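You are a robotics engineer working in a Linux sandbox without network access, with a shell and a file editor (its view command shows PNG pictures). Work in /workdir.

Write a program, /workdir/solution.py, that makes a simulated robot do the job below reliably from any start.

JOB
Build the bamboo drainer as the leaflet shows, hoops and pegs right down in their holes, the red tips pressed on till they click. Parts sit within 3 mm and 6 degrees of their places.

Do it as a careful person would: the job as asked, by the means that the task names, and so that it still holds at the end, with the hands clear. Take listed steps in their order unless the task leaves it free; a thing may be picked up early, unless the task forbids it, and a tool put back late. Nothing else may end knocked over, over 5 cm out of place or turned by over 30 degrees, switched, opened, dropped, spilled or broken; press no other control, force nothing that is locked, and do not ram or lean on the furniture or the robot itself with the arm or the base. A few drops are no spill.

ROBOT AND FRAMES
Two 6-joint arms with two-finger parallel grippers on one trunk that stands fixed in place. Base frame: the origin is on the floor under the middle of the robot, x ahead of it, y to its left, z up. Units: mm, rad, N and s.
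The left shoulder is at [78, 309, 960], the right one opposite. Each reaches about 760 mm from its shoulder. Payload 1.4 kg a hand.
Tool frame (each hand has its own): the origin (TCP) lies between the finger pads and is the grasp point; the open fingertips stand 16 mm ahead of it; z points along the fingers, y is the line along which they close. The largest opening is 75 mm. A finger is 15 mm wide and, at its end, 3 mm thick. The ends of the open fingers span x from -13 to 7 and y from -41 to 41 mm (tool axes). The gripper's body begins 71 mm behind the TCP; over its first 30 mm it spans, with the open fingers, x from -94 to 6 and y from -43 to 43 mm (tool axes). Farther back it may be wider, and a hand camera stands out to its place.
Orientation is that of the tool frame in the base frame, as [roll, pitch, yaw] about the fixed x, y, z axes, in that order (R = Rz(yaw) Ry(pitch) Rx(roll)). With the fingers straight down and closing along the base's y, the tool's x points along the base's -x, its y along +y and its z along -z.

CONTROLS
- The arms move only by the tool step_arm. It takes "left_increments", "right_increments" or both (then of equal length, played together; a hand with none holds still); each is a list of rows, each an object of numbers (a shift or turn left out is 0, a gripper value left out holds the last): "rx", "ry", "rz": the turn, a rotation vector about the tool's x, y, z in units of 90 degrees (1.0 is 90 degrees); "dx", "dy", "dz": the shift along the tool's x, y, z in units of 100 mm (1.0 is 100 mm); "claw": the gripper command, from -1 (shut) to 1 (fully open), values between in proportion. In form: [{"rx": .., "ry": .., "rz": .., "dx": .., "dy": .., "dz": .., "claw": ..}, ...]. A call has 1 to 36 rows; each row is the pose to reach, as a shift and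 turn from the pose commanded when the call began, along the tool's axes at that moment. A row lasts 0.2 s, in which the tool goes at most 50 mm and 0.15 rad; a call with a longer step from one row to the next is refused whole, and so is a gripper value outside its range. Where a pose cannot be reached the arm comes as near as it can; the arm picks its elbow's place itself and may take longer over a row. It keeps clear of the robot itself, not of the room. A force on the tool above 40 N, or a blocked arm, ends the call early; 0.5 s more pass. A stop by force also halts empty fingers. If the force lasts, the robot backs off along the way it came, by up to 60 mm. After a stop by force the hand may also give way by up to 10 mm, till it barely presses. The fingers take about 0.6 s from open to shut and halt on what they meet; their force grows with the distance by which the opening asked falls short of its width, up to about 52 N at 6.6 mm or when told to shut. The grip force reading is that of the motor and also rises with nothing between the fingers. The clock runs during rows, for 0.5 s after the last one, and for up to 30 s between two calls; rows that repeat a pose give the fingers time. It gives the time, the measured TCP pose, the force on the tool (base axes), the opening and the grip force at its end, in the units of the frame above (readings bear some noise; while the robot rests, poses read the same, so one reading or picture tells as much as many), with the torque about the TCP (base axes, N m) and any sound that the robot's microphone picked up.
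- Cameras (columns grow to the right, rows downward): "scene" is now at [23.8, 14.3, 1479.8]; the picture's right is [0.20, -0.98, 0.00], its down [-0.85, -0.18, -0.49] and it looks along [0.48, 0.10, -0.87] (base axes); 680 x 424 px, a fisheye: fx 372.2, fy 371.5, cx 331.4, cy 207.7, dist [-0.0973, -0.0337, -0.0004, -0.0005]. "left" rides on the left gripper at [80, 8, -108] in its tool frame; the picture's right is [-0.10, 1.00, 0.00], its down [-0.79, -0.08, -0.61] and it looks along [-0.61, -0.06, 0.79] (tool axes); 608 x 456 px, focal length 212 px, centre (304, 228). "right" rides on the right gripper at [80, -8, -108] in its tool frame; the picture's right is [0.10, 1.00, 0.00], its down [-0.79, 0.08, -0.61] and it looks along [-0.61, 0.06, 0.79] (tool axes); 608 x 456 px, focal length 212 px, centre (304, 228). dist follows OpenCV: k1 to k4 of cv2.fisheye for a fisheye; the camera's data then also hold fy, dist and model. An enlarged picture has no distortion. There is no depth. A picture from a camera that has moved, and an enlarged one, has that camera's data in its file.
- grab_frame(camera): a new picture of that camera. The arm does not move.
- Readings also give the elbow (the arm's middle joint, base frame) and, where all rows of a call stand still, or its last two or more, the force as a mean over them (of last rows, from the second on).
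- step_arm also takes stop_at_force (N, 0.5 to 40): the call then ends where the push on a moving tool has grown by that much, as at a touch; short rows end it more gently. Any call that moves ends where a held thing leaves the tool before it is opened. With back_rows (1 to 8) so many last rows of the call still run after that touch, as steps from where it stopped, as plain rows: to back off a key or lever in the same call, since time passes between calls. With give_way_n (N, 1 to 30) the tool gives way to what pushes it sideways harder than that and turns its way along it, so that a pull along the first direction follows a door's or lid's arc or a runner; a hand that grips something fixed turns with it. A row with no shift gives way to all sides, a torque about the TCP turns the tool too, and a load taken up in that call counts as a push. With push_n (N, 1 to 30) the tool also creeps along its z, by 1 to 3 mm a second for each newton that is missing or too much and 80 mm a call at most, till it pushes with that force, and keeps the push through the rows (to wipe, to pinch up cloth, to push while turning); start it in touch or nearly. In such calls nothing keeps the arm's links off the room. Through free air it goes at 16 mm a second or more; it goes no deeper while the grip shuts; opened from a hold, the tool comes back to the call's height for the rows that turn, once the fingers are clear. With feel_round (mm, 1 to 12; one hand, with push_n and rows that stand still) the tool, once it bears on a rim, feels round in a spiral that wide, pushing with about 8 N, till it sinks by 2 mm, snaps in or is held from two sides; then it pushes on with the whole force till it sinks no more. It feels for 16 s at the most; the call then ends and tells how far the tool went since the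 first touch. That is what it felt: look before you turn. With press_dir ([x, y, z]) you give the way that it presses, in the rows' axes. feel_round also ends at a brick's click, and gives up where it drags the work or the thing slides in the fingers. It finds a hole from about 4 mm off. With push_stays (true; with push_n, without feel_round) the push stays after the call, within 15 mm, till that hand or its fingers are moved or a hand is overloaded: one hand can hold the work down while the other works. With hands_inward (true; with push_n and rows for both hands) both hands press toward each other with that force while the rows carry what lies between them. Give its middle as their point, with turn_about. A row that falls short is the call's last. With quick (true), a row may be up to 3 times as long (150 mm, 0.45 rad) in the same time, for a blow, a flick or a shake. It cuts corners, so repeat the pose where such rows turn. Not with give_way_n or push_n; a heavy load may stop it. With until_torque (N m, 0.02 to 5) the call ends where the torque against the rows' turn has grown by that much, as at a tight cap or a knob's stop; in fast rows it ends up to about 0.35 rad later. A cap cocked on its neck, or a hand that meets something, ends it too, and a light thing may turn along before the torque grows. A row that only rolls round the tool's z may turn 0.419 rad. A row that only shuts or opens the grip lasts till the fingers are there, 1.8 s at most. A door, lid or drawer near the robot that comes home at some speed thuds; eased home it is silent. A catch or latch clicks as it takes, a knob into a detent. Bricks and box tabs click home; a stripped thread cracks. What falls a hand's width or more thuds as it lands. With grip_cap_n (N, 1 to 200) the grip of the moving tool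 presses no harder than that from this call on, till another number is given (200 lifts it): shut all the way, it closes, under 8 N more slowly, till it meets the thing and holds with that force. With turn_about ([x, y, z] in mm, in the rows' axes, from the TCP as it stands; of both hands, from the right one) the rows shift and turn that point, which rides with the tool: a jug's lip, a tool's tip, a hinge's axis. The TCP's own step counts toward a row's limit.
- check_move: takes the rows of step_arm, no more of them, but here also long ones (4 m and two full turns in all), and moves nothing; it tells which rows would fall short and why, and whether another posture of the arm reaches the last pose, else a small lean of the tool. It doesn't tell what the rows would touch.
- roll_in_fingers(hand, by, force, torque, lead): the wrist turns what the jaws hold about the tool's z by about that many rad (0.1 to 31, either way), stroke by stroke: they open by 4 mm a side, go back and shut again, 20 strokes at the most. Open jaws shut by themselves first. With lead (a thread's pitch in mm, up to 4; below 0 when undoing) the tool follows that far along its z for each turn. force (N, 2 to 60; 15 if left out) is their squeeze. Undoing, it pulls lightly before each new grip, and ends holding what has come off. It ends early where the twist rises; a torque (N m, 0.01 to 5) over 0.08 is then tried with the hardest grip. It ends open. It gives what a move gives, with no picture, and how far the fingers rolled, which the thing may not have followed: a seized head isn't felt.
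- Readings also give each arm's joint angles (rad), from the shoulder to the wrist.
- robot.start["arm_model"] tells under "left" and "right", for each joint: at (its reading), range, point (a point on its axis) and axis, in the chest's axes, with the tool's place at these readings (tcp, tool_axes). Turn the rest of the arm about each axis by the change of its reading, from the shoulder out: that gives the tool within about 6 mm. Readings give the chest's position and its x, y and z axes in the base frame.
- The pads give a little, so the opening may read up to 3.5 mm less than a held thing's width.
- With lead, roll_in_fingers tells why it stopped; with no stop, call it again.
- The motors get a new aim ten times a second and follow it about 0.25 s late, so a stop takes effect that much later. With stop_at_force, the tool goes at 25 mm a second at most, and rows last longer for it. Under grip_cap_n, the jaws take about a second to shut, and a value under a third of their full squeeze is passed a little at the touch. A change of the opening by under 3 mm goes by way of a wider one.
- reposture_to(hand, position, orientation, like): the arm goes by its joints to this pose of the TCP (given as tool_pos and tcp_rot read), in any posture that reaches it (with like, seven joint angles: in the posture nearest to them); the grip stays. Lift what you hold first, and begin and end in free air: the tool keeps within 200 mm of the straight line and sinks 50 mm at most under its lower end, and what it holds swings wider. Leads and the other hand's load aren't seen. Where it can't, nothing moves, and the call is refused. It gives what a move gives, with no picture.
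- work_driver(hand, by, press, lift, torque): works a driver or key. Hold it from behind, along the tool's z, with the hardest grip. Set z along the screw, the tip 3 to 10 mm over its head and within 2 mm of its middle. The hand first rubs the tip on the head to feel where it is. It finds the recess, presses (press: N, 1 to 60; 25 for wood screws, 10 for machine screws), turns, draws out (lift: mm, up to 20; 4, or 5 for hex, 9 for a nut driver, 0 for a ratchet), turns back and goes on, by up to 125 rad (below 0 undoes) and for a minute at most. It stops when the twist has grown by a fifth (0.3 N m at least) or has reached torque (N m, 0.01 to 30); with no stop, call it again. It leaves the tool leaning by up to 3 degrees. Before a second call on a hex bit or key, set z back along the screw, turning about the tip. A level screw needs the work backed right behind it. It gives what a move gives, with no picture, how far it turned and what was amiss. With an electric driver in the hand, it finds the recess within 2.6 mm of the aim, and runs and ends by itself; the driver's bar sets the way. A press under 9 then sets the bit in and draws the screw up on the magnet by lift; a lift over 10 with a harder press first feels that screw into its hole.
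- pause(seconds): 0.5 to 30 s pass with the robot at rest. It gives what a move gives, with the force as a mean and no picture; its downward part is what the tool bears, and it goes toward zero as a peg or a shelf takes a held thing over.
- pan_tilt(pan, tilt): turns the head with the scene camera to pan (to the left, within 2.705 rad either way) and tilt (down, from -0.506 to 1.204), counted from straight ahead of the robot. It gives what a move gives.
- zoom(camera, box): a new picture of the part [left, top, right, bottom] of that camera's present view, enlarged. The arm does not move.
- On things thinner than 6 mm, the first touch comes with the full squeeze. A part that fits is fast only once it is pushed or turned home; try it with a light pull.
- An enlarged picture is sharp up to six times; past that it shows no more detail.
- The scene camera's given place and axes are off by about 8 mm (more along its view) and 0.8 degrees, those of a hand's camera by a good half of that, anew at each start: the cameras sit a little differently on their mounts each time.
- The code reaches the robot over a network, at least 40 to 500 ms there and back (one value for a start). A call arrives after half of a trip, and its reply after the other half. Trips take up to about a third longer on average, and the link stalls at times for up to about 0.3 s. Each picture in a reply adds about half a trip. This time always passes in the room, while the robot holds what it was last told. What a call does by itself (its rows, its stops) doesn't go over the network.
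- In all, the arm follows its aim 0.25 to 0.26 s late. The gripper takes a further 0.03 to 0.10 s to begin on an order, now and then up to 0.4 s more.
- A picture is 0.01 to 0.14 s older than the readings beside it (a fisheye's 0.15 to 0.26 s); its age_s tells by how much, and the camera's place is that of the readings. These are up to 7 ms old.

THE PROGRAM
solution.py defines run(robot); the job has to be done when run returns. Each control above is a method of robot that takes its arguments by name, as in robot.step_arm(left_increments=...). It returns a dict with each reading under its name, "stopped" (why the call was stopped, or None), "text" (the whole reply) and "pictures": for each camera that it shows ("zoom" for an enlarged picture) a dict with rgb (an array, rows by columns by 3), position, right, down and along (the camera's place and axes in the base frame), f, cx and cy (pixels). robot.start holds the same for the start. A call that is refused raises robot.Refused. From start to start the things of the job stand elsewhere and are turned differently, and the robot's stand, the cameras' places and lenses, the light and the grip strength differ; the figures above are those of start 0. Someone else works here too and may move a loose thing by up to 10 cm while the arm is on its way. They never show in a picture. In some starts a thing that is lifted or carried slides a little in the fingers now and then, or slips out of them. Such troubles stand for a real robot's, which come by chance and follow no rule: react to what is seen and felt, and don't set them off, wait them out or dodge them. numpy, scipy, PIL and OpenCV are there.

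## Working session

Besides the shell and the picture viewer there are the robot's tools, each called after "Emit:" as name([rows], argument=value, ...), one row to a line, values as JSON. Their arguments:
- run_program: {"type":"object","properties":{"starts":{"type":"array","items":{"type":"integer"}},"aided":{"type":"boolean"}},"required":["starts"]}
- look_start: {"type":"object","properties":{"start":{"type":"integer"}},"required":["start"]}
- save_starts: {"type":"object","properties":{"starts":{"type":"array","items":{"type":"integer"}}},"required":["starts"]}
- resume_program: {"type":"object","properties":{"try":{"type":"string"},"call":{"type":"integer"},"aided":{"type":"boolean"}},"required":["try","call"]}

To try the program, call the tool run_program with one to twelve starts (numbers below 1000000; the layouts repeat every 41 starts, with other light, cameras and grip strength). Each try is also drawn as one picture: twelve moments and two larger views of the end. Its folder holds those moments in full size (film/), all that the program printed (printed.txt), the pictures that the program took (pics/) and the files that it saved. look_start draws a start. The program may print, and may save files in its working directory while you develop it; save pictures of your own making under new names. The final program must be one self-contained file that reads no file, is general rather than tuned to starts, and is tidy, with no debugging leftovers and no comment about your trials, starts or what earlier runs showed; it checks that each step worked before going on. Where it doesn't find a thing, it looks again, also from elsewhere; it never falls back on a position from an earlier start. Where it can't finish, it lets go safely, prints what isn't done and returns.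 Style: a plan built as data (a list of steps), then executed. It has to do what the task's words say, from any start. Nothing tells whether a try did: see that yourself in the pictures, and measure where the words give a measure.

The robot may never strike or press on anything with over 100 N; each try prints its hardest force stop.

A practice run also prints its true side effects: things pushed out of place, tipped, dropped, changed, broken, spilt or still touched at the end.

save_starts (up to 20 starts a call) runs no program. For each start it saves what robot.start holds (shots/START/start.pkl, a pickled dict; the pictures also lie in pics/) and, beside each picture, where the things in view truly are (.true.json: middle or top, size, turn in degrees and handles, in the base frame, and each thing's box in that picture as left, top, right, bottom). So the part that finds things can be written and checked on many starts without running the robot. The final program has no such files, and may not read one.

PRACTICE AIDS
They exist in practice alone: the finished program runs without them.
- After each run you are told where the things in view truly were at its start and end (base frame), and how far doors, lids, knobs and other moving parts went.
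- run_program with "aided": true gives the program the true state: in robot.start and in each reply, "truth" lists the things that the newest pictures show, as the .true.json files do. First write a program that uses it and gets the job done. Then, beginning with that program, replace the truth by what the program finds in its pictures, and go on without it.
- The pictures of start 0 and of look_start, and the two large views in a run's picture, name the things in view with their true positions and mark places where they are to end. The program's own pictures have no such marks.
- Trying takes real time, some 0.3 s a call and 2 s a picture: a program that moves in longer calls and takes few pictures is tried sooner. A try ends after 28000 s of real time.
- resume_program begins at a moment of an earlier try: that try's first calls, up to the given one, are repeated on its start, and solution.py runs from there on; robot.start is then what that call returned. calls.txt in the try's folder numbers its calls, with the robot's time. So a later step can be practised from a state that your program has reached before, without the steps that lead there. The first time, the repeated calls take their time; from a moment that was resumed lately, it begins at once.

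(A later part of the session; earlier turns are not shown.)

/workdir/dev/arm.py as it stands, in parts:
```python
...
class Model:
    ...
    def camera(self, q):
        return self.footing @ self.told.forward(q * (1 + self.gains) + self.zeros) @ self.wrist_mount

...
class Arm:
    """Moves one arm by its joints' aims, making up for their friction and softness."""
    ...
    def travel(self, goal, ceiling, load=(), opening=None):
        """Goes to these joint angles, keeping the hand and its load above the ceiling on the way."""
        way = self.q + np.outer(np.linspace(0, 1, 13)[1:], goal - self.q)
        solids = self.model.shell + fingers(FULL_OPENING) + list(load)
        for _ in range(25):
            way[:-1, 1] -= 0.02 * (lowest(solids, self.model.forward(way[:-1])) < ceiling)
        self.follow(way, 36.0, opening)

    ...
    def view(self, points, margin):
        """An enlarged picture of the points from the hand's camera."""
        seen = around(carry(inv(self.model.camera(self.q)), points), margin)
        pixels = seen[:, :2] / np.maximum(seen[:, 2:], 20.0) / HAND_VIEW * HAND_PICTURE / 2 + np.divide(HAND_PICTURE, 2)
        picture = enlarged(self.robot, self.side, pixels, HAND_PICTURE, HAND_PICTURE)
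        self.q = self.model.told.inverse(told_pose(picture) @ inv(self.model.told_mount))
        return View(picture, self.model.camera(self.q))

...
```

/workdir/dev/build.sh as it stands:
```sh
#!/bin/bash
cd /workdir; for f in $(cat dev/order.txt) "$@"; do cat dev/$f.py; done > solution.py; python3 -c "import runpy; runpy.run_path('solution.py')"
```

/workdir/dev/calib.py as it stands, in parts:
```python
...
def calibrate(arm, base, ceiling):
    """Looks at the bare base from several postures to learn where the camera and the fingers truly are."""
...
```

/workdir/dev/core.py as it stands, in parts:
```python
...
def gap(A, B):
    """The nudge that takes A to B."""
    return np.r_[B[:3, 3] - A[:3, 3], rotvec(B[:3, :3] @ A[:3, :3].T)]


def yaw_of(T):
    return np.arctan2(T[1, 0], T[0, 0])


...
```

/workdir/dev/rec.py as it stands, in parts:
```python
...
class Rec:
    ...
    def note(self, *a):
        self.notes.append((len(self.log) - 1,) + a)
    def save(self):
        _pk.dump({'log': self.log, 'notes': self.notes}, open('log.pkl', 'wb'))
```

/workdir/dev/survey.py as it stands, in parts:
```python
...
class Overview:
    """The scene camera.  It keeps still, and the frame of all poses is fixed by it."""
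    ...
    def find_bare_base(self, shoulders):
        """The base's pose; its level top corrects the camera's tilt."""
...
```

```bash
cd /workdir/dev; cat parts.py hand.py planner.py
```

```text
# ---------------------------------------------------------------- the drainer's parts

def upright_rod(bottom, top, radius, x=0.0, y=0.0, **more):
    return Rod([x, y, bottom], [x, y, top], radius, **more)


# The base's frame lies in the middle of its top face, with the ring toward +x.
BOARD_THICKNESS, PACKING_THICKNESS = 25.0, 20.0
HOOP_ROWS, HALF_SPAN = (-138.15, -106.15, -74.15, -42.15), 45.0
LONG_PEG_HOLES = ((4.65, 52.15), (71.65, 52.15))
SHORT_PEG_HOLES = ((4.65, -47.85), (71.65, -47.85))
RING_MIDDLE, RING_HEIGHT = (123.5, 2.2), 12.0
HOLES = np.array([(x, side * HALF_SPAN, 0.0) for x in HOOP_ROWS for side in (1, -1)]
                 + [(x, y, 0.0) for x, y in LONG_PEG_HOLES + SHORT_PEG_HOLES])
HOLE_RADII = np.array([2.9] * 8 + [4.9] * 4)
BOARD = box((-163.5, 163.5), (-84.0, 84.0), (-BOARD_THICKNESS, 0.0))
RING = upright_rod(0.0, RING_HEIGHT, 33.4, *RING_MIDDLE, bore=30.1, rims='ab')
MOUTHS = [upright_rod(-0.01, 0.0, radius, x, y, rims='b') for (x, y, _), radius in zip(HOLES, HOLE_RADII)]
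NUB_LENGTH, TENON_LENGTH, CUP_FLOOR = 8.0, 16.0, 2.5


@dataclass(eq=False)
class Kind:
    """A kind of part.  Its frame lies in the middle of its lower end."""
    name: str
    solids: list
    height: float
    tint: str                # its colour, and
    probes: list             # points at which that shows from above
    width: float             # between the fingers
    grips: tuple             # heights at which it can be held
    packed: float            # how deep it stands in its packing
    travel: float            # how deep it goes into its place
    play: float              # how far off it still finds its way in
    feet: tuple = ((0, 0, 0),)
    turns: int = 36          # in how many ways it fits its place
    push: float = 0.0        # the most that it may take to press it home (N)
    in_fingers: float = 3.0  # how far ahead of the TCP it is held


def hoop(name, height):
    bar, corner = height - 3.0, 14.0
    bend = np.linspace(0, np.pi / 2, 5)
    half = [(HALF_SPAN, 2.5)] + list(zip(HALF_SPAN - corner * (1 - np.cos(bend)), bar - corner * (1 - np.sin(bend))))
    line = [(0, y, z) for y, z in half] + [(0, -y, z) for y, z in half[::-1]]
    solids = [Rod(a, b, 2.95) for a, b in zip(line, line[1:])]
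    solids += [upright_rod(0.0, 2.5, 1.7, y=y, radius_b=2.95, rims='a') for y in (HALF_SPAN, -HALF_SPAN)]
    return Kind(name, solids, height, 'grey', [(0, y, bar) for y in (-25, 0, 25)],
                6.0, (bar,), 17.0, 17.0, 1.5, feet=((0, HALF_SPAN, 0), (0, -HALF_SPAN, 0)), turns=2, push=20.0)


def peg(name, height):
    shoulder = height - NUB_LENGTH
    solids = [upright_rod(0.0, 2.5, 3.6, radius_b=4.9, rims='a'), upright_rod(2.5, TENON_LENGTH, 4.9),
              upright_rod(TENON_LENGTH, shoulder, 6.85, rims='ab'), upright_rod(shoulder, height - 2, 3.9),
              upright_rod(height - 2, height, 3.9, radius_b=3.05, rims='b')]
    return Kind(name, solids, height, 'bamboo', [(0, 0, z) for z in np.linspace(30, shoulder - 10, 4)],
                14.0, (shoulder - 14, shoulder - 30), TENON_LENGTH, TENON_LENGTH, 1.5, push=20.0)


TALL_HOOP, LOW_HOOP = hoop('tall hoop', 115.3), hoop('low hoop', 79.7)
LONG_PEG, SHORT_PEG = peg('long peg', 133.0), peg('short peg', 93.0)
CUP = Kind('cup', [upright_rod(0.0, 90.0, 29.0, bore=26.6, rims='ab'), upright_rod(0.0, CUP_FLOOR, 4.0)], 90.0,
           'red', [(15, 0, 88), (-15, 0, 88), (0, 15, 88), (0, -15, 88)],
           58.0, (78.0,), 0.0, RING_HEIGHT, 1.5, in_fingers=0.0)
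DIVIDER = Kind('divider', [box((-25, 25), (-1.15, 1.15), (0, 80), 'all'), box((-1.15, 1.15), (-25, 25), (0, 80), 'all'),
                           upright_rod(80.0, 108.5, 6.9, rims='ab')], 110.0,
               'grey', [(0, 0, z) for z in (60, 80, 100)],
               14.0, (103.0,), 0.0, 90.0 - CUP_FLOOR, 1.8, turns=4, in_fingers=5.0)
TIP = Kind('tip', [upright_rod(0.0, 16.0, 8.75, rims='a'), upright_rod(16.0, 19.5, 8.75, radius_b=7.5, rims='b')], 19.5,
           'red', [(0, 0, 6), (3, 3, 16), (-3, -3, 16)],
           17.5, (15.0,), 0.0, NUB_LENGTH, 1.2, push=30.0, in_fingers=7.0)
KIT = {TALL_HOOP: 2, LOW_HOOP: 2, CUP: 1, DIVIDER: 1, LONG_PEG: 2, SHORT_PEG: 2, TIP: 4}


# ---------------------------------------------------------------- the plan

# spot: where the part's lower end comes to lie, in the base's frame; host: the kind it goes into or onto.
Step = namedtuple('Step', 'kind spot host')
PLAN = [
    [Step(TALL_HOOP, (x, 0.0, -TALL_HOOP.travel), None) for x in HOOP_ROWS[:2]],
    [Step(LOW_HOOP, (x, 0.0, -LOW_HOOP.travel), None) for x in HOOP_ROWS[2:]],
    [Step(CUP, (*RING_MIDDLE, 0.0), None)],
    [Step(DIVIDER, (*RING_MIDDLE, CUP_FLOOR), CUP)],
    [Step(LONG_PEG, (x, y, -TENON_LENGTH), None) for x, y in LONG_PEG_HOLES],
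    [Step(SHORT_PEG, (x, y, -TENON_LENGTH), None) for x, y in SHORT_PEG_HOLES],
    [Step(TIP, (x, y, kind.height - TENON_LENGTH - NUB_LENGTH), kind)
     for kind, holes in ((LONG_PEG, LONG_PEG_HOLES), (SHORT_PEG, SHORT_PEG_HOLES)) for x, y in holes],
]


# ---------------------------------------------------------------- the hand's shape (tool frame)

FULL_OPENING, FINGER_END = 75.0, 16.0
FINGER_SECTIONS = ((FINGER_END, -6.5, 3.0), (-10.0, -30.0, 6.0), (-71.0, -100.0, 24.0))  # z, back edge, thickness
FINGER_FRONT = 6.5
PALM = [box((-97, 6), (-43, 43), (-101, -71), None), Rod([-44, 0, -101], [-44, 0, -150], 31.0),
        box((-97, -60), (-20, 20), (-150, -101), None), Rod([-79, 0, -166], [-9, 0, -166], 34.0),
        Rod([-44, 0, -150], [-44, 0, -260], 42.0), box((-15, 80), (-14, 14), (-128, -114), None)]


def fingers(narrow, wide=None):
    """The room that the fingers take up between two openings."""
    wide = narrow if wide is None else wide
    return [Block([(x, side * y, z) for z, back, thickness in sections for x in (back, FINGER_FRONT)
                   for y in (narrow / 2, wide / 2 + thickness)])
            for side in (-1, 1) for sections in (FINGER_SECTIONS[:2], FINGER_SECTIONS[1:])]


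def camera_housing(mount):
    return Block(carry(mount, box((-13, 13), (-13, 13), (-26, 0)).corners))


# ---------------------------------------------------------------- choosing grasps

BACK_OFF = 30.0      # how far the open hand stands back along its fingers before and after a grasp
FINGER_ROOM = 9.0    # between each open finger and the part
HEADROOM = 18.0      # between what travels and the highest thing on the table
LEAST_MARGIN, LEAST_CLEARANCE, USUAL_ROOM_COST = 0.05, 2.5, 0.9
HAND_VIEW = np.array([304.0, 228.0]) / 212.0


def grips(kind):
    """The tool poses, in the part's frame, at which it can be held: by heading, then by manner."""
    is_hoop = len(kind.feet) > 1
    headings = np.radians([90, 270] if is_hoop else np.arange(0, 360, 10))
    rolls = np.radians(np.arange(-55, 56, 5) if is_hoop else [0])
    heading, lean, roll, height = np.meshgrid(headings, np.radians(np.arange(-10, 66, 5)), rolls, kind.grips,
                                              indexing='ij')
    poses = aimed(height[..., None] * UP, heading, lean, roll) @ frame(None, -kind.in_fingers * UP)
    return poses.reshape(len(headings), -1, 4, 4)


def backed(T, distance=BACK_OFF):
    return T @ frame(None, -np.multiply.outer(distance, UP))


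def opening_for(kind):
    return min(FULL_OPENING, kind.width + 2 * FINGER_ROOM)


def column(model, T, pivot, rise, step=12.0):
    """Tool poses from T straight up; where the arm needs it they lean back about the pivot."""
    heights = np.linspace(0, rise, 2 + int(rise / step))
    across = unit(np.cross(T[:3, 3] - model.root, UP))
    tilts = nudged(frame(None, pivot), np.outer(np.radians(np.arange(0, 31)), np.r_[0, 0, 0, across]))
    poses = shifted(tilts @ frame(None, -pivot) @ T, heights[:, None, None] * UP)
    good = model.margin(model.inverse(poses)) > LEAST_MARGIN
    least = np.maximum.accumulate(np.where(good.any(1), good.argmax(1), good.shape[1] - 1))
    return poses[np.arange(len(heights)), least]


class Site:
    """Where a part is taken or put: rates tool poses by reach, room and what the hand's camera sees."""

    def __init__(self, model, kind, T, depth, obstacles, floor):
        self.model, self.kind, self.T, self.depth, self.obstacles, self.floor = model, kind, T, depth, obstacles, floor
        self.balls = np.vstack([body.balls() for body in obstacles])
        self.ceiling = max((self.balls[:, 2] + self.balls[:, 3]).max(), T[2, 3] + kind.height) + HEADROOM
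        self.balls = self.balls[np.linalg.norm(self.balls[:, :2] - T[:2, 3], axis=1) < 300]
        self.mouths = carry(T, kind.feet) + depth * UP

    def loaded_way(self, tool):
        """Tool poses from the part's seat up to where it clears everything."""
        return column(self.model, tool, self.T[:3, 3], max(self.ceiling - self.T[2, 3], self.depth + 30.0) + 8.0)

    def empty_way(self, tool):
        """Tool poses from the grasp, back along the fingers and up to where the hand clears everything."""
        start = backed(tool)
        rise = max(self.ceiling - lowest(self.model.shell + fingers(FULL_OPENING), start), 20.0)
        return np.concatenate([backed(tool, np.array([0.0, 0.33, 0.67]) * BACK_OFF),
                               column(self.model, start, start[:3, 3], rise)])

    def rough_cost(self, tools):
        """A first rating of many poses; room_cost adds to it."""
        clear = shifted(tools, (self.depth + 12.0) * UP)
        margin = self.model.margin(self.model.inverse(np.stack([tools, clear, backed(tools)]))).min(0)
        cost = np.where(margin > LEAST_MARGIN, 0.1 / np.maximum(margin, LEAST_MARGIN), np.inf)
        cost += (np.arccos(np.clip(-tools[..., 2, 2], -1, 1)) / 0.8) ** 2
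        for rise, weight in ((0.0, 12.0), (25.0, 4.0)):
            seen = carry(inv(shifted(clear, rise * UP) @ self.model.mount), self.mouths)
            aside = (np.abs(seen[..., :2]) / np.maximum(seen[..., 2:], 1.0) / HAND_VIEW).max(-1)
            cost += weight * np.clip(aside - 0.75, 0, 0.5).mean(-1)
        return cost

    def room_cost(self, tool, is_place):
        kind, shell = self.kind, self.model.shell
        loaded, empty = self.loaded_way(tool), self.empty_way(tool)
        if self.model.margin(self.model.inverse(np.concatenate([loaded, empty]))).min() < LEAST_MARGIN:
            return np.inf
        shut, wide = fingers(kind.width), fingers(opening_for(kind))
        carried = loaded @ inv(tool) @ self.T
        room = min(clearance(shell + shut, loaded, self.balls).min(), clearance(shell + wide, empty, self.balls).min(),
                   clearance(fingers(kind.width, opening_for(kind)), tool[None], self.balls).min(),
                   clearance(shell, tool[None], Body(kind.solids, self.T).balls()).min(),
                   lowest(shell, tool) - self.floor - 5.0,
                   *clearance(kind.solids, carried[carried[:, 2, 3] > self.T[2, 3] + self.depth + 20.0], self.balls))
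        if room < LEAST_CLEARANCE or lowest(wide, tool) < self.floor + 1.5:
            return np.inf
        over = shifted(tool, (self.depth + 8.0) * UP) if is_place else backed(tool)
        eye = carry(over, self.model.mount[:3, 3])
        watched = np.vstack([self.mouths + rise * UP + [x, y, 0] for rise in (1, 12) for x, y in
                             ((0, 0), (5, 0), (-5, 0), (0, 5), (0, -5))])
        others = [body for body in self.obstacles if np.linalg.norm(body.T[:2, 3] - self.T[:2, 3]) > 10.0]
        unseen = hidden(others + [Body(shut if is_place else wide, over)], eye, watched).mean()
        return 12.0 / room + (6.0 if is_place else 1.5) * unseen - USUAL_ROOM_COST


def cheapest_grasp(kind, picks, place):
    """The best way from one of the sites picks to the site place: index of the site, both tool poses."""
    G = grips(kind)
    headings, manners = G.shape[:2]
    G = G.reshape(kind.turns, headings // kind.turns * manners, 4, 4)
    sites = [place] + picks
    tools = np.array([site.T @ G for site in sites])
    cost = np.array([site.rough_cost(poses) for site, poses in zip(sites, tools)])
    examined = np.zeros(cost.shape, bool)
    while True:
        total = cost[0].min(0) + cost[1:].min((0, 1))
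        manner = total.argmin()
        if not np.isfinite(total[manner]):
            return None
        site, turn = np.unravel_index(cost[1:, :, manner].argmin(), cost[1:].shape[:2])
        ends = [(0, cost[0, :, manner].argmin(), manner), (site + 1, turn, manner)]
        waiting = [end for end in ends if not examined[end]]
        if not waiting:
            return site, tools[ends[1]], tools[ends[0]], total[manner]
        cost[waiting[0]] += sites[waiting[0][0]].room_cost(tools[waiting[0]], waiting[0][0] == 0)
        examined[waiting[0]] = True
```

```bash
cd /workdir/dev; cat survey.py arm.py calib.py
```

```text
# ---------------------------------------------------------------- finding things

# A colour's range of (r - g) / (r + g) and of (g - b) / (g + b).
TINTS = {'red': ((0.3, 1.0), (-0.3, 0.4)), 'grey': ((-0.08, 0.08), (-0.12, 0.14)),
         'bamboo': ((0.08, 0.35), (0.15, 0.7))}
TABLE_GUESS = 220.0    # about how far the table lies under the shoulders
HEAD_TILT = 0.8


def base_from_holes(view, level):
    """The pose of the bare base, lying about level at about that height, from the pattern of its holes."""
    spots = dark_spots(view)
    on_board = view.on_level(spots[:, :2], level)
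    area = spots[:, 2] * (np.linalg.norm(on_board - view.T[:3, 3], axis=1) / view.f) ** 2
    keep = (area > 6) & (area < 130)
    if keep.sum() < 8:
        return None
    pixels, seen, pattern = spots[keep, :2], on_board[keep] @ [1, 1j, 0], HOLES @ [1, 1j, 0]
    guesses = []
    for a, b in ((0, 7), (1, 6), (6, 11), (7, 9), (8, 11), (9, 10)):
        turn = (seen[:, None] - seen) / (pattern[a] - pattern[b])
        for i, j in np.argwhere(np.abs(np.abs(turn) - 1) < 0.25):
            middle = seen[i] - turn[i, j] * pattern[a]
            miss = np.abs((middle + turn[i, j] * pattern)[:, None] - seen)
            guesses.append((np.minimum(miss.min(1), 14).sum(), miss.argmin(1), miss.min(1) < 12,
                            upright([middle.real, middle.imag, level], np.angle(turn[i, j]))))
    for _, nearest, found, T in sorted(guesses, key=lambda guess: guess[0])[:6]:
        for tolerance in (6.0, 3.0, 1.5, 1.0):
            if found.sum() < 5:
                break
            nudge = least_squares(lambda x: (view.project(carry(nudged(T, x), HOLES[found]))
                                             - pixels[nearest[found]]).ravel(), np.zeros(6), loss='soft_l1').x
            T = nudged(T, nudge)
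            miss = np.linalg.norm(view.project(carry(T, HOLES))[:, None] - pixels, axis=2)
            nearest, found = miss.argmin(1), miss.min(1) < tolerance
        if found.sum() >= 9 and T[2, 2] > 0.95:
            return T
    return None


def likely_poses(view, kind, middle, reach, yaws, others, count):
    """Upright poses within reach of middle at which the picture has the kind's colour and outline."""
    light, red, yellow = cv2.split(view.tones)
    green = light + (yellow - red) / 3
    (red_low, red_high), (yellow_low, yellow_high) = TINTS[kind.tint]
    redness, yellowness = red / (2 * green + red + 6), yellow / (2 * green - yellow + 6)
    tinted = (redness > red_low) & (redness < red_high) & (yellowness > yellow_low) & (yellowness < yellow_high)
    tinted = cv2.dilate(tinted.astype(np.uint8), np.ones((5, 5), np.uint8))
    across, down = (cv2.Sobel(view.tones, cv2.CV_32F, *order) / 8 for order in ((1, 0), (0, 1)))
    whole = (across ** 2 + down ** 2).sum(2)
    edges = []
    for angle in np.arange(12) * np.pi / 12:
        part = ((np.cos(angle) * across + np.sin(angle) * down) ** 2).sum(2)
        strength = (part / (whole + 1e-6)) ** 6 * part / (part + (1.5 * FAINT_EDGE * (light + 12)) ** 2)
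        edges.append(cv2.dilate(strength.astype(np.float32), np.ones((3, 3), np.uint8)))
    edges = np.array(edges)

    def looked_up(points):
        return np.moveaxis(np.clip(view.project(points), 0, view.size - 1).astype(int), -1, 0)

    line = np.arange(-reach, reach, 2.0)
    shifts = np.stack([*np.meshgrid(line, line), np.zeros((len(line),) * 2)], -1).reshape(-1, 1, 3)
    rated = []
    for yaw in yaws:
        T = upright(middle, yaw)
        column, row = looked_up(carry(T, kind.probes) + shifts)
        near = shifts[tinted[row, column].all(1)]
        points, _, normals = view.outline(Body(kind.solids, T), others)
        if len(near) and len(points):
            some = np.linspace(0, len(points) - 1, min(len(points), 60)).astype(int)
            column, row = looked_up(points[some] + near)
            slant = np.round(np.arctan2(normals[some, 1], normals[some, 0]) * 12 / np.pi).astype(int) % 12
            rated.append(np.c_[edges[slant, row, column].mean(1), near[:, 0] + middle, np.full(len(near), yaw)])
    rated, poses = np.vstack(rated + [np.zeros((0, 5))]), []
    while len(rated) and len(poses) < count and rated[:, 0].max() > 0.35:
        best = rated[rated[:, 0].argmax()]
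        poses.append((best[0], upright(best[1:4], best[4])))
        rated = rated[np.linalg.norm(rated[:, 1:3] - best[1:3], axis=1) > 10]
    return poses


class Overview:
    """The scene camera.  It keeps still, and the frame of all poses is fixed by it."""

    def __init__(self, robot):
        self.robot = robot
        robot.pan_tilt(pan=0.0, tilt=HEAD_TILT)
        robot.pause(seconds=0.5)
        self.lens = robot.grab_frame(camera='scene')['pictures']['scene']
        self.T = told_pose(self.lens)

    def view(self, points, margin):
        lens, seen = self.lens, carry(inv(self.T), around(points, margin))
        K = np.array([[lens['f'], 0, lens['cx']], [0, lens['fy'], lens['cy']], [0, 0, 1]])
        pixels = cv2.fisheye.distortPoints((seen[:, :2] / seen[:, 2:])[None], K, np.array(lens['dist'], float))[0]
        size = lens['rgb'].shape[1::-1]
        return View(enlarged(self.robot, 'scene', pixels, size, (size[0], size[0])), self.T)

    def find_bare_base(self, shoulders):
        """The base's pose; its level top corrects the camera's tilt."""
        level = shoulders[2] - TABLE_GUESS + BOARD_THICKNESS
        for ahead, aside in ((450, 0), (450, 250), (450, -250), (650, 0), (300, 0)):
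            T = base_from_holes(self.view([shoulders + [ahead, aside, level - shoulders[2]]], 290), level)
            T = T if T is None else base_from_holes(self.view(carry(T, HOLES), 25), T[2, 3])
            if T is not None:
                eye = frame(None, self.T[:3, 3])
                levelling = nudged(eye, np.r_[0, 0, 0, np.cross(T[:3, 2], UP)]) @ inv(eye)
                self.T, T = levelling @ self.T, levelling @ T
                return upright(T[:3, 3], yaw_of(T))
        return None


def around(points, margin):
    """The points, each shifted by the margin along every axis, both ways."""
    return (np.asarray(points, float)[:, None] + margin * np.vstack([np.eye(3), -np.eye(3)])).reshape(-1, 3)


# ---------------------------------------------------------------- one arm

class Trouble(Exception):
    """A step did not go as it should."""


# Per joint: about how far (rad) it lags its aim through friction, and how stiff it is (N mm / rad).
FRICTION = np.radians([0.15, 0.7, 0.25, 0.3, 0.4, 0.35])
STIFFNESS = np.array([80e3, 80e3, 80e3, 10e3, 10e3, 10e3])
# The usual errors of the told kinematics: joint zeros, joint gains, the root's pose and the camera's.
ERROR_SIZES = np.r_[[0.035] * 6, [0.01] * 6, 8.0, 8.0, 8.0, 0.006, 0.006, 0.02, [4.0] * 3, [0.01] * 3]
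FIX_NOISE = np.array([0.8, 0.8, 0.8, 0.003, 0.003, 0.003])
HAND_PICTURE = (608, 456)


def read_pose(reply, side):
    return frame(Rotation.from_euler('xyz', reply[side + '_tcp_rot']).as_matrix(), reply[side + '_tool_pos'])


class Model:
    """Where an arm's camera and fingers truly are at the joint angles that it reads."""

    def __init__(self, start, side):
        self.told = Chain(start['arm_model'][side], np.array(start['chest position']))
        self.root = self.told.root
        self.told_mount = inv(read_pose(start, side)) @ told_pose(start['pictures'][side])
        self.mount = self.told_mount
        self.shell = PALM + [camera_housing(self.mount)]
        self.fixes = []
        self.assume(np.zeros(len(ERROR_SIZES)))

    def assume(self, errors):
        self.errors = errors
        self.zeros, self.gains, root, mount = np.split(errors * ERROR_SIZES, 4)
        self.footing = nudged(frame(None, self.root), root) @ frame(None, -self.root)
        self.wrist_mount = nudged(self.told_mount, mount)

    def camera(self, q):
        return self.footing @ self.told.forward(q * (1 + self.gains) + self.zeros) @ self.wrist_mount

    def forward(self, q):
        return self.camera(q) @ inv(self.mount)

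    def inverse(self, T):
        true = self.told.inverse(inv(self.footing) @ T @ self.mount @ inv(self.wrist_mount))
        return (true - self.zeros) / (1 + self.gains)

    def margin(self, q):
        return np.minimum(self.told.margin(q), self.told.margin(q * (1 + self.gains) + self.zeros) + 0.03)

    def jacobian(self, q, point):
        """How the tool's point moves and turns with each joint."""
        T = self.forward(q + np.vstack([np.zeros(6), 1e-4 * np.eye(6)])) @ frame(None, point)
        return np.array([gap(T[0], moved) for moved in T[1:]]).T / 1e-4

    def learn(self, q, camera):
        """Takes in that the camera was seen to be at this pose at these angles."""
        self.fixes.append((q, camera))
        angles = np.array([fix[0] for fix in self.fixes])

        def misfit(errors):
            self.assume(errors)
            misses = [gap(T, fix[1]) / FIX_NOISE for T, fix in zip(self.camera(angles), self.fixes)]
            return np.r_[np.ravel(misses), errors]

        self.assume(least_squares(misfit, self.errors, loss='soft_l1', f_scale=2.0).x)


class Arm:
    """Moves one arm by its joints' aims, making up for their friction and softness."""

    def __init__(self, robot, side):
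        self.robot, self.side, self.model = robot, side, Model(robot.start, side)
        self.read(robot.start)
        self.aim, self.heading = self.q, np.zeros(6)
        self.rest = np.array([0.8 if side == 'left' else -0.8, -0.25, -0.15, -0.2, 0.0, 0.0])

    def read(self, reply):
        self.reply, self.opening = reply, reply[self.side + '_opening']
        self.q = self.model.told.inverse(read_pose(reply, self.side))

    @property
    def tool(self):
        return self.model.forward(self.q)

    def drive(self, aims, opening=None, **options):
        """Sends the motors to these aims, one a row."""
        told = self.model.told
        aims = np.clip(aims, told.low + 0.003, told.high - 0.003)
        for first in range(0, len(aims), 36):
            some, rows = aims[first:first + 36], []
            for D in inv(told.forward(self.aim)) @ told.forward(some):
                step = np.r_[D[:3, 3] / 100, rotvec(D[:3, :3]) / (np.pi / 2)]
                rows.append(dict(zip(('dx', 'dy', 'dz', 'rx', 'ry', 'rz'), step.tolist())))
                if opening is not None:
                    rows[-1]['claw'] = float(2 * opening / FULL_OPENING - 1)
            self.read(self.robot.step_arm(**{self.side + '_increments': rows}, **options))
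            self.aim = some[-1]
            if self.reply['stopped']:
                self.aim, self.heading = self.q, np.zeros(6)
                raise Trouble(f"the {self.side} arm was stopped: {self.reply['stopped']}")

    def paced(self, way, pace):
        """Joint angles along the way, easing in and out, at most pace (mm) apart at the tool."""
        way = np.vstack([a + np.outer(np.arange(6) / 6, b - a) for a, b in zip(way, way[1:])] + [way[-1]])
        T = self.model.told.forward(way)
        steps = np.array([gap(a, b) for a, b in zip(T, T[1:])])
        done = np.r_[0, np.cumsum(np.maximum(np.linalg.norm(steps[:, :3], axis=1),
                                             np.linalg.norm(steps[:, 3:], axis=1) * 350) + 1e-9)]
        t = np.linspace(0, 1, 2 + int(1.5 * done[-1] / pace))[1:]
        return np.array([np.interp(t * t * (3 - 2 * t) * done[-1], done, angles) for angles in way.T]).T

    def follow(self, way, pace=30.0, opening=None, boost=0.0):
        """Goes through these joint angles."""
        sag = self.aim - self.q - self.heading * FRICTION
        last, aims = self.q, []
        for q in self.paced(np.vstack([self.q, way]), pace):
            self.heading = np.clip(self.heading + (q - last) / 3e-4, -1, 1)
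            aims.append(q + sag + self.heading * FRICTION * (1 + boost))
            last = q
        self.drive(self.paced(np.array([self.aim, aims[0]]), 40.0)[:-1].tolist() + aims, opening)

    def go(self, poses, pace=20.0, opening=None):
        """Takes the tool through these poses."""
        way = self.model.inverse(np.reshape(poses, (-1, 4, 4)))
        if self.model.margin(way).min() < 0:
            raise Trouble(f'the {self.side} arm does not reach that far')
        self.follow(way, pace, opening)

    def settle(self, goal, point, tolerance, tries=12):
        """Creeps till the tool's point is where goal has it, by the wrist and elbow where they can do it."""
        asked, before = np.zeros(6), self.q
        for _ in range(tries):
            miss = gap(self.tool @ frame(None, point), goal @ frame(None, point)) / tolerance
            if np.abs(miss).max() < 1:
                return True
            J = self.model.jacobian(self.q, point) / tolerance[:, None]
            for joints in ([3, 4, 5], [2, 3, 4, 5], [1, 2, 3, 4, 5], [0, 2, 3, 4, 5], [0, 1, 2, 3, 4, 5]):
                part, change = J[:, joints], np.zeros(6)
                change[joints] = np.linalg.solve(part.T @ part + 400 * np.eye(len(joints)), part.T @ miss)
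                if np.abs(miss - J @ change).max() < 0.7:
                    break
            change[np.abs(J * change).max(0) < 0.15] = 0
            stuck = (asked * change > 0) & ((self.q - before) * asked < 0.35 * asked ** 2)
            asked, before = change, self.q
            self.follow(self.q + change, 8.0, boost=0.4 * stuck)
        return False

    def travel(self, goal, ceiling, load=(), opening=None):
        """Goes to these joint angles, keeping the hand and its load above the ceiling on the way."""
        way = self.q + np.outer(np.linspace(0, 1, 13)[1:], goal - self.q)
        solids = self.model.shell + fingers(FULL_OPENING) + list(load)
        for _ in range(25):
            way[:-1, 1] -= 0.02 * (lowest(solids, self.model.forward(way[:-1])) < ceiling)
        self.follow(way, 36.0, opening)

    def set_opening(self, opening, **options):
        self.drive([self.aim] * 4, opening, **options)

    def view(self, points, margin):
        """An enlarged picture of the points from the hand's camera."""
        seen = around(carry(inv(self.model.camera(self.q)), points), margin)
        pixels = seen[:, :2] / np.maximum(seen[:, 2:], 20.0) / HAND_VIEW * HAND_PICTURE / 2 + np.divide(HAND_PICTURE, 2)
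        picture = enlarged(self.robot, self.side, pixels, HAND_PICTURE, HAND_PICTURE)
        self.q = self.model.told.inverse(told_pose(picture) @ inv(self.model.told_mount))
        return View(picture, self.model.camera(self.q))

    def body(self):
        """The hand and the forearm, as they hide things."""
        joints = inv(self.tool) @ self.model.footing @ np.array(self.model.told.links(self.q + self.model.zeros))
        limbs = [Rod(joints[i, :3, 3], joints[i + 1, :3, 3], 48.0) for i in (1, 2)]
        return Body(self.model.shell + fingers(self.opening) + limbs, self.tool)


# ---------------------------------------------------------------- getting to know an arm

FINGERTIPS = np.array([[FINGER_FRONT, side * (FULL_OPENING / 2 + 1.5), FINGER_END - 0.5] for side in (-1, 1)])


def lookouts(model, base, ceiling, count):
    """Joint angles, far apart, at which the hand keeps well above the table and sees the base's holes."""
    toward = np.arctan2(*(base[:3, 3] - model.root)[1::-1])
    q = np.random.default_rng(0).uniform([toward - 0.7, -0.2, -0.9, -1.5, -0.7, -1.0],
                                         [toward + 0.9, 1.0, 0.6, -0.15, 0.7, 1.0], (20000, 6))
    q[:, 0] = toward + (q[:, 0] - toward) * np.sign(model.root[1])
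    tools, holes = model.forward(q), carry(base, HOLES)
    seen = carry(inv(tools @ model.mount), holes)
    height = carry(tools, model.mount[:3, 3])[:, 2] - base[2, 3]
    good = ((np.abs(seen[..., :2]) < 0.8 * HAND_VIEW * seen[..., 2:]).all((1, 2))
            & (np.linalg.norm(seen, axis=2).max(1) < np.minimum(520, 2.1 * height))
            & (tools[:, 0, 3] > model.root[0] + 190) & (tools[:, 0, 3] < base[0, 3] + 60))
    hand = model.shell[:-2] + fingers(FULL_OPENING)
    q = np.array([angles for angles, T in zip(q[good][:400], tools[good])
                  if lowest(hand + model.shell[-1:], T) > ceiling + 35
                  and hidden([Body(hand, T)], carry(T, model.mount[:3, 3]), holes).sum() <= 1]).reshape(-1, 6)
    chosen = list(q[np.argsort(np.linalg.norm(q - q.mean(0), axis=1))[:1]])
    while 0 < len(chosen) < count:
        chosen.append(q[np.linalg.norm(q[:, None] - chosen, axis=2).min(1).argmax()])
    return chosen


def mount_from_fingertips(views, mount):
    """The camera's pose in the tool frame, from like pictures of the open fingers before different things."""
    view = views[0]
    light = np.max([each.tones[..., 0] for each in views], 0)
    dark = (light < (np.percentile(light, 4) + np.percentile(light, 60)) / 2).astype(np.uint8)
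    _, patches = cv2.connectedComponents(cv2.morphologyEx(dark, cv2.MORPH_OPEN, np.ones((3, 3), np.uint8)))
    dark = np.argwhere((patches > 0) & np.isin(patches, patches[-1]))[:, ::-1] + 0.5
    expected = view.project(FINGERTIPS, mount)
    per_mm = np.linalg.norm(expected[1] - expected[0]) / np.linalg.norm(FINGERTIPS[1] - FINGERTIPS[0])
    found = []
    for tip, root in zip(expected, view.project(FINGERTIPS - [3, 0, 12], mount)):
        near = dark[np.linalg.norm(dark - tip, axis=1) < 20 * per_mm]
        if len(near) < 50:
            return None
        ahead = near @ unit(tip - root)
        found.append(near[ahead > ahead.max() - 0.8 * per_mm].mean(0))
    fit = least_squares(lambda x: np.r_[(view.project(FINGERTIPS, nudged(mount, x * ERROR_SIZES[-6:])) - found).ravel(),
                                        x], np.zeros(6))
    return nudged(mount, fit.x * ERROR_SIZES[-6:]) if fit.cost < 15 else None


def calibrate(arm, base, ceiling):
    """Looks at the bare base from several postures to learn where the camera and the fingers truly are."""
    model, finger_views, mount = arm.model, [], None
    for q in lookouts(model, base, ceiling, 14):
        arm.travel(q, ceiling + 35, opening=FULL_OPENING)
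        arm.drive([arm.aim])
        view = arm.view(carry(base, HOLES), 25.0 + 45.0 / (1 + len(model.fixes)))
        seen = base_from_holes(view, base[2, 3])
        if seen is not None:
            model.learn(arm.q, base @ inv(seen) @ view.T)
        if mount is None:
            finger_views.append(arm.view(carry(arm.tool, FINGERTIPS), 18.0))
            mount = mount_from_fingertips(finger_views, model.told_mount) if len(finger_views) >= 3 else None
        if len(model.fixes) >= 7 and mount is not None:
            model.mount = mount
            return
    raise Trouble(f'the {arm.side} hand could not make out the base or its own fingers')
```

```bash
cd /workdir/dev; cat rec.py logs.py lib.py exp_survey.py feas.py mont.py
```

```text
# ---------------------------------------------------------------- dev recorder
import pickle as _pk, time as _tm
class Rec:
    def __init__(self, robot):
        self._r = robot; self.start = robot.start; self.Refused = robot.Refused; self.log = []; self.npic = 0; self.notes = []
        self.log.append(('start', {}, self._strip(robot.start, False)))
    def _strip(self, r, count=True):
        o = {k: v for k, v in r.items() if k != 'pictures'}
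        o['pictures'] = {}
        for c, p in r.get('pictures', {}).items():
            o['pictures'][c] = {k: v for k, v in p.items() if k != 'rgb'}
            if count:
                o['pictures'][c]['n'] = p['n'] = self.npic; self.npic += 1
        return o
    def __getattr__(self, name):
        f = getattr(self._r, name)
        def call(**kw):
            try:
                r = f(**kw)
            except self.Refused as e:
                self.log.append((name, kw, {'refused': str(e)})); raise
            self.log.append((name, kw, self._strip(r)))
            return r
        return call
    def note(self, *a):
        self.notes.append((len(self.log) - 1,) + a)
    def save(self):
        _pk.dump({'log': self.log, 'notes': self.notes}, open('log.pkl', 'wb'))
import pickle, glob, json, os, numpy as np, cv2
class Log:
    def __init__(s, d):
        s.d=d; L=pickle.load(open(d+'/log.pkl','rb')); s.log=L['log']; s.notes=L['notes']
        s.files=[f for f in sorted(glob.glob(d+'/pics/*.png'),key=lambda f:int(os.path.basename(f).split('_')[0])) if not os.path.basename(f).startswith('000')]
        s.meta={p['n']:(i,c,p) for i,(n,kw,r) in enumerate(s.log) for c,p in r.get('pictures',{}).items() if 'n' in p}
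    def pic(s,n):
        p=dict(s.meta[n][2]); p['rgb']=np.ascontiguousarray(cv2.imread(s.files[n])[:,:,::-1]); return p
import os
_d=os.path.dirname(os.path.abspath(__file__))
for _f in open(_d+'/order.txt').read().split():
    exec(compile(open(f'{_d}/{_f}.py').read(),f'{_d}/{_f}.py','exec'),globals())
np.set_printoptions(suppress=True,precision=2,linewidth=170)
def run(robot):
    robot=Rec(robot)
    try:
        arms=[Arm(robot,h) for h in ('left','right')]
        for a in arms: a.travel(a.rest,930)
        ov=Overview(robot); base=ov.find_bare_base(np.array(robot.start['chest position'])); robot.note('base',base,ov.T)
        print('base',base[:3,3].round(1),np.degrees(yaw_of(base)).round(1))
        for x in (340,580):
            for y in (-390,-130,130,390):
                v=ov.view([[x,y,base[2,3]],[x,y,base[2,3]+110]],170); robot.note('tile',x,y,robot.npic-1)
        for a in arms:
            calibrate(a,base,base[2,3]+135); m=a.model
            E=np.array([gap(m.camera(q),T) for q,T in m.fixes])
            print(a.side,len(m.fixes),'rms',E.std(0)[:3].round(2),np.degrees(E.std(0)[3:]).round(2),'zeros',np.degrees(m.zeros).round(1),'mount',gap(m.told_mount,m.mount)[:3].round(1),gap(m.told_mount,m.wrist_mount)[:3].round(1))
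            robot.note('model',a.side,m.errors,m.mount,m.fixes)
            rng=np.random.default_rng(1); sg=1 if a.side=='left' else -1
            for p,hd,ln in (([560,60*sg,960],-.45*sg,.75),([440,100*sg,960],-.3*sg,.3)):
                T=aimed(p,hd,ln); a.travel(m.inverse(shifted(T,30*UP)),900); a.go(T); pt=carry(inv(T),T[:3,3]-100*UP); cnt=[]
                for k in range(5):
                    n0=len(robot.log); G=shifted(T,rng.normal(size=3)*[2,2,0]*(k>0)); ok=a.settle(G,pt,np.array([.5,.5,1.5,.02,.02,.01])); cnt.append((len(robot.log)-n0,ok))
                    if k%2==0:
                        G2=shifted(a.tool,-8*UP); a.go(G2,4.); cnt.append(gap(G2@frame(None,pt),a.tool@frame(None,pt))[:3].round(1).tolist()); a.go(shifted(G,10*UP)); a.go(G,6.)
                print('  settle',cnt)
            a.travel(a.rest,930)
    finally: robot.save()
import sys; sys.path.insert(0,'dev')
from lib import *; import pickle, json, time
NAMES={'tall plate hoop':TALL_HOOP,'low plate hoop':LOW_HOOP,'cutlery cup':CUP,'cup divider':DIVIDER,'long cup peg':LONG_PEG,'short cup peg':SHORT_PEG,'peg tip':TIP}
def truth(s):
    th=json.load(open(f'shots/{s}/pics/000_scene.true.json'))['things']; P=[]; base=None
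    for c in ('left','right'):
        for t in json.load(open(f'shots/{s}/pics/000_{c}.true.json'))['things']:
            if not any(t['centre']==u['centre'] for u in th): th.append(t)
    for t in th:
        if t['name']=='drainer base': base=upright(t['centre'][:2]+[765],np.radians(t['yaw']))
        elif t['name'] in NAMES: P.append([NAMES[t['name']],upright(t['centre'][:2]+[t['foot_top_z'][0]],np.radians(t['yaw'])),False])
    return base,P
class M(Chain):
    def __init__(s,st,h):
        super().__init__(st['arm_model'][h],np.array([0,0,960.])); s.mount=inv(frame(Rotation.from_euler('xyz',st[h+'_tcp_rot']).as_matrix(),st[h+'_tool_pos']))@told_pose(st['pictures'][h]); s.shell=PALM+[camera_housing(s.mount)]
if __name__=='__main__':
  for s in map(int,sys.argv[1:]):
    t0=time.time(); st=pickle.load(open(f'shots/{s}/start.pkl','rb')); base,P=truth(s); out=[]; ms={h:M(st,h) for h in ('left','right')}
    for stage in PLAN:
        kind=stage[0].kind; m=ms['left' if kind in (TALL_HOOP,LOW_HOOP,CUP,DIVIDER) else 'right']
        for step in sorted(stage,key=lambda x:-np.linalg.norm(carry(base,x.spot)[:2]-m.root[:2])):
            C=[p for p in P if p[0] is kind and not p[2]]
            if not C: out.append('missing'); continue
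            ob=lambda ex:[Body([RING],base)]+[Body(p[0].solids,p[1]) for p in P if p is not ex]
            B=base@frame(None,step.spot)
            g=cheapest_grasp(kind,[Site(m,kind,p[1],kind.packed,ob(p),760) for p in C],Site(m,kind,B,kind.travel,ob(next((p for p in P if kind is TIP and np.linalg.norm(p[1][:2,3]-B[:2,3])<3),None)),765))
            if g is None: out.append(kind.name+':NONE'); p=C[0]
            else: p=C[g[0]]; out.append('%.0f/%.1f'%(np.degrees(np.arccos(min(1,-g[2][2,2]))),g[3]))
            p[1]=B; p[2]=True
    print(s,' '.join(out),'%.0fs'%(time.time()-t0),flush=True)
import sys
from PIL import Image, ImageDraw
def mont(files,out,cols=3,w=None,label=True):
    ims=[Image.open(f).convert('RGB') if isinstance(f,str) else Image.fromarray(f) for f in files]
    if w: ims=[i.resize((w,int(i.size[1]*w/i.size[0])),Image.LANCZOS) for i in ims]
    cw=max(i.size[0] for i in ims); 
    rows=[ims[k:k+cols] for k in range(0,len(ims),cols)]
    H=sum(max(i.size[1] for i in r) for r in rows)
    W=Image.new('RGB',(cw*min(cols,len(ims)),H)); y=0; k=0
    d=ImageDraw.Draw(W)
    for r in rows:
        for c,i in enumerate(r):
            W.paste(i,(c*cw,y))
            if label: d.text((c*cw+3,y+3),(files[k].split('/')[-1] if isinstance(files[k],str) else str(k)),fill=(0,255,255))
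            k+=1
        y+=max(i.size[1] for i in r)
    W.save(out)
if __name__=='__main__':
    mont(sys.argv[4:],sys.argv[1],int(sys.argv[2]),int(sys.argv[3]) or None)
```

View /workdir/start0/pics/000_scene.png

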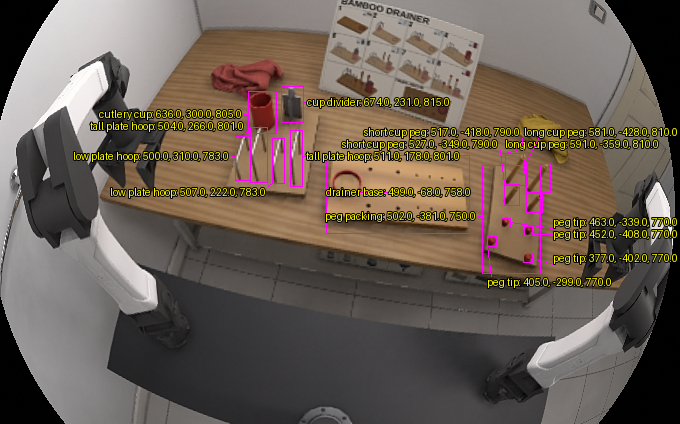

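```bash
cd /workdir; ls runs; ls runs/012_start0 runs/012_start0/pics; python3 -c "
import json
d=json.load(open('shots/0/pics/000_scene.true.json'))
for t in d['things']: print({k:v for k,v in t.items() if k not in ('box',)})
" | cut -c1-220
```

```text
002_start1
003_start0
004_start0
005_start0
006_start0
006_start14
006_start2
007_start0
008_start0
009_start0
010_start0
011_start0
012_start0
013_start0
runs/012_start0:
calls.txt
film
film.png
log.pkl
pics
printed.txt
solution.py

runs/012_start0/pics:
000_left.json
000_left.png
000_right.json
000_right.png
000_scene.json
000_scene.png
006_scene.json
006_scene.png
007_zoom.json
007_zoom.png
008_zoom.json
008_zoom.png
009_zoom.json
009_zoom.png
010_zoom.json
010_zoom.png
011_zoom.json
011_zoom.png
012_zoom.json
012_zoom.png
013_zoom.json
013_zoom.png
014_zoom.json
014_zoom.png
015_zoom.json
015_zoom.png
016_zoom.json
016_zoom.png
020_zoom.json
020_zoom.png
021_zoom.json
021_zoom.png
025_zoom.json
025_zoom.png
026_zoom.json
026_zoom.png
030_zoom.json
030_zoom.png
031_zoom.json
031_zoom.png
035_zoom.json
035_zoom.png
038_zoom.json
038_zoom.png
043_zoom.json
043_zoom.png
046_zoom.json
046_zoom.png
127_zoom.json
127_zoom.png
128_zoom.json
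128_zoom.png
132_zoom.json
132_zoom.png
133_zoom.json
133_zoom.png
136_zoom.json
136_zoom.png
137_zoom.json
137_zoom.png
141_zoom.json
141_zoom.png
142_zoom.json
142_zoom.png
145_zoom.json
145_zoom.png
149_zoom.json
149_zoom.png
152_zoom.json
152_zoom.png
156_zoom.json
156_zoom.png
{'name': 'drainer base', 'centre': [499.0, -68.0, 758.0], 'size': [330.0, 170.0, 37.0], 'yaw': 95.0, 'tilt': 0, 'foot_top_z': [740.0, 777.0]}
{'name': 'tall plate hoop', 'centre': [504.0, 266.0, 801.0], 'size': [6.0, 98.0, 116.0], 'yaw': -85.0, 'tilt': 0, 'foot_top_z': [743.0, 859.0]}
{'name': 'tall plate hoop', 'centre': [511.0, 178.0, 801.0], 'size': [6.0, 98.0, 116.0], 'yaw': -85.0, 'tilt': 0, 'foot_top_z': [743.0, 859.0]}
{'name': 'low plate hoop', 'centre': [500.0, 310.0, 783.0], 'size': [6.0, 98.0, 81.0], 'yaw': -85.0, 'tilt': 0, 'foot_top_z': [743.0, 824.0]}
{'name': 'low plate hoop', 'centre': [507.0, 222.0, 783.0], 'size': [6.0, 98.0, 81.0], 'yaw': -85.0, 'tilt': 0, 'foot_top_z': [743.0, 824.0]}
{'name': 'cutlery cup', 'centre': [636.0, 300.0, 805.0], 'size': [58.0, 58.0, 90.0], 'yaw': -85.0, 'tilt': 0, 'foot_top_z': [760.0, 850.0]}
{'name': 'cup divider', 'centre': [674.0, 231.0, 815.0], 'size': [50.0, 50.0, 110.0], 'yaw': 85.0, 'tilt': 0, 'foot_top_z': [760.0, 870.0]}
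{'name': 'long cup peg', 'centre': [591.0, -359.0, 810.0], 'size': [14.0, 14.0, 133.0], 'yaw': -99.0, 'tilt': 0, 'foot_top_z': [744.0, 877.0]}
{'name': 'long cup peg', 'centre': [581.0, -428.0, 810.0], 'size': [14.0, 14.0, 133.0], 'yaw': -99.0, 'tilt': 0, 'foot_top_z': [744.0, 877.0]}
{'name': 'short cup peg', 'centre': [527.0, -349.0, 790.0], 'size': [14.0, 14.0, 93.0], 'yaw': -99.0, 'tilt': 0, 'foot_top_z': [744.0, 837.0]}
{'name': 'short cup peg', 'centre': [517.0, -418.0, 790.0], 'size': [14.0, 14.0, 93.0], 'yaw': -99.0, 'tilt': 0, 'foot_top_z': [744.0, 837.0]}
{'name': 'peg tip', 'centre': [463.0, -339.0, 770.0], 'size': [18.0, 18.0, 20.0], 'yaw': 81.0, 'tilt': 0, 'foot_top_z': [760.0, 779.0]}
{'name': 'peg tip', 'centre': [452.0, -408.0, 770.0], 'size': [18.0, 18.0, 20.0], 'yaw': 81.0, 'tilt': 0, 'foot_top_z': [760.0, 779.0]}
{'name': 'peg tip', 'centre': [405.0, -299.0, 770.0], 'size': [18.0, 18.0, 20.0], 'yaw': -86.0, 'tilt': 0, 'foot_top_z': [760.0, 779.0]}
{'name': 'peg tip', 'centre': [377.0, -402.0, 770.0], 'size': [18.0, 18.0, 20.0], 'yaw': 131.0, 'tilt': 0, 'foot_top_z': [760.0, 779.0]}
{'name': 'peg packing', 'centre': [502.0, -381.0, 750.0], 'size': [150.0, 260.0, 20.0], 'yaw': -99.0, 'tilt': 0, 'foot_top_z': [740.0, 760.0]}
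```

```bash
cd /workdir; cat > dev/exp_survey.py <<'EOF'
def run(robot):
    robot=Rec(robot)
    try:
        arms=[Arm(robot,h) for h in ('left','right')]
        for a in arms: a.travel(a.rest,930)
        ov=Overview(robot); base=ov.find_bare_base(np.array(robot.start['chest position'])); robot.note('base',base,ov.T)
        print('base',base[:3,3].round(1),np.degrees(yaw_of(base)).round(1))
        for x in (340,580):
            for y in (-390,-130,130,390):
                v=ov.view([[x,y,base[2,3]],[x,y,base[2,3]+110]],170); robot.note('tile',x,y,robot.npic-1)
        v=ov.view([[base[0,3]+375,base[1,3],base[2,3]+120]],220); robot.note('leaflet',robot.npic-1)
        for a in arms:
            calibrate(a,base,base[2,3]+135); m=a.model
            E=np.array([gap(m.camera(q),T) for q,T in m.fixes])
            print(a.side,len(m.fixes),'rms',np.linalg.norm(E.std(0)[:3]).round(2),'mount',gap(m.told_mount,m.mount)[:3].round(1),gap(m.told_mount,m.wrist_mount)[:3].round(1))
            robot.note('model',a.side,m.errors,m.mount,m.fixes)
            a.travel(a.rest,930)
    except Trouble as e: print(e)
    finally: robot.save()
EOF
dev/build.sh rec exp_survey
```

```text
(no output)
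```

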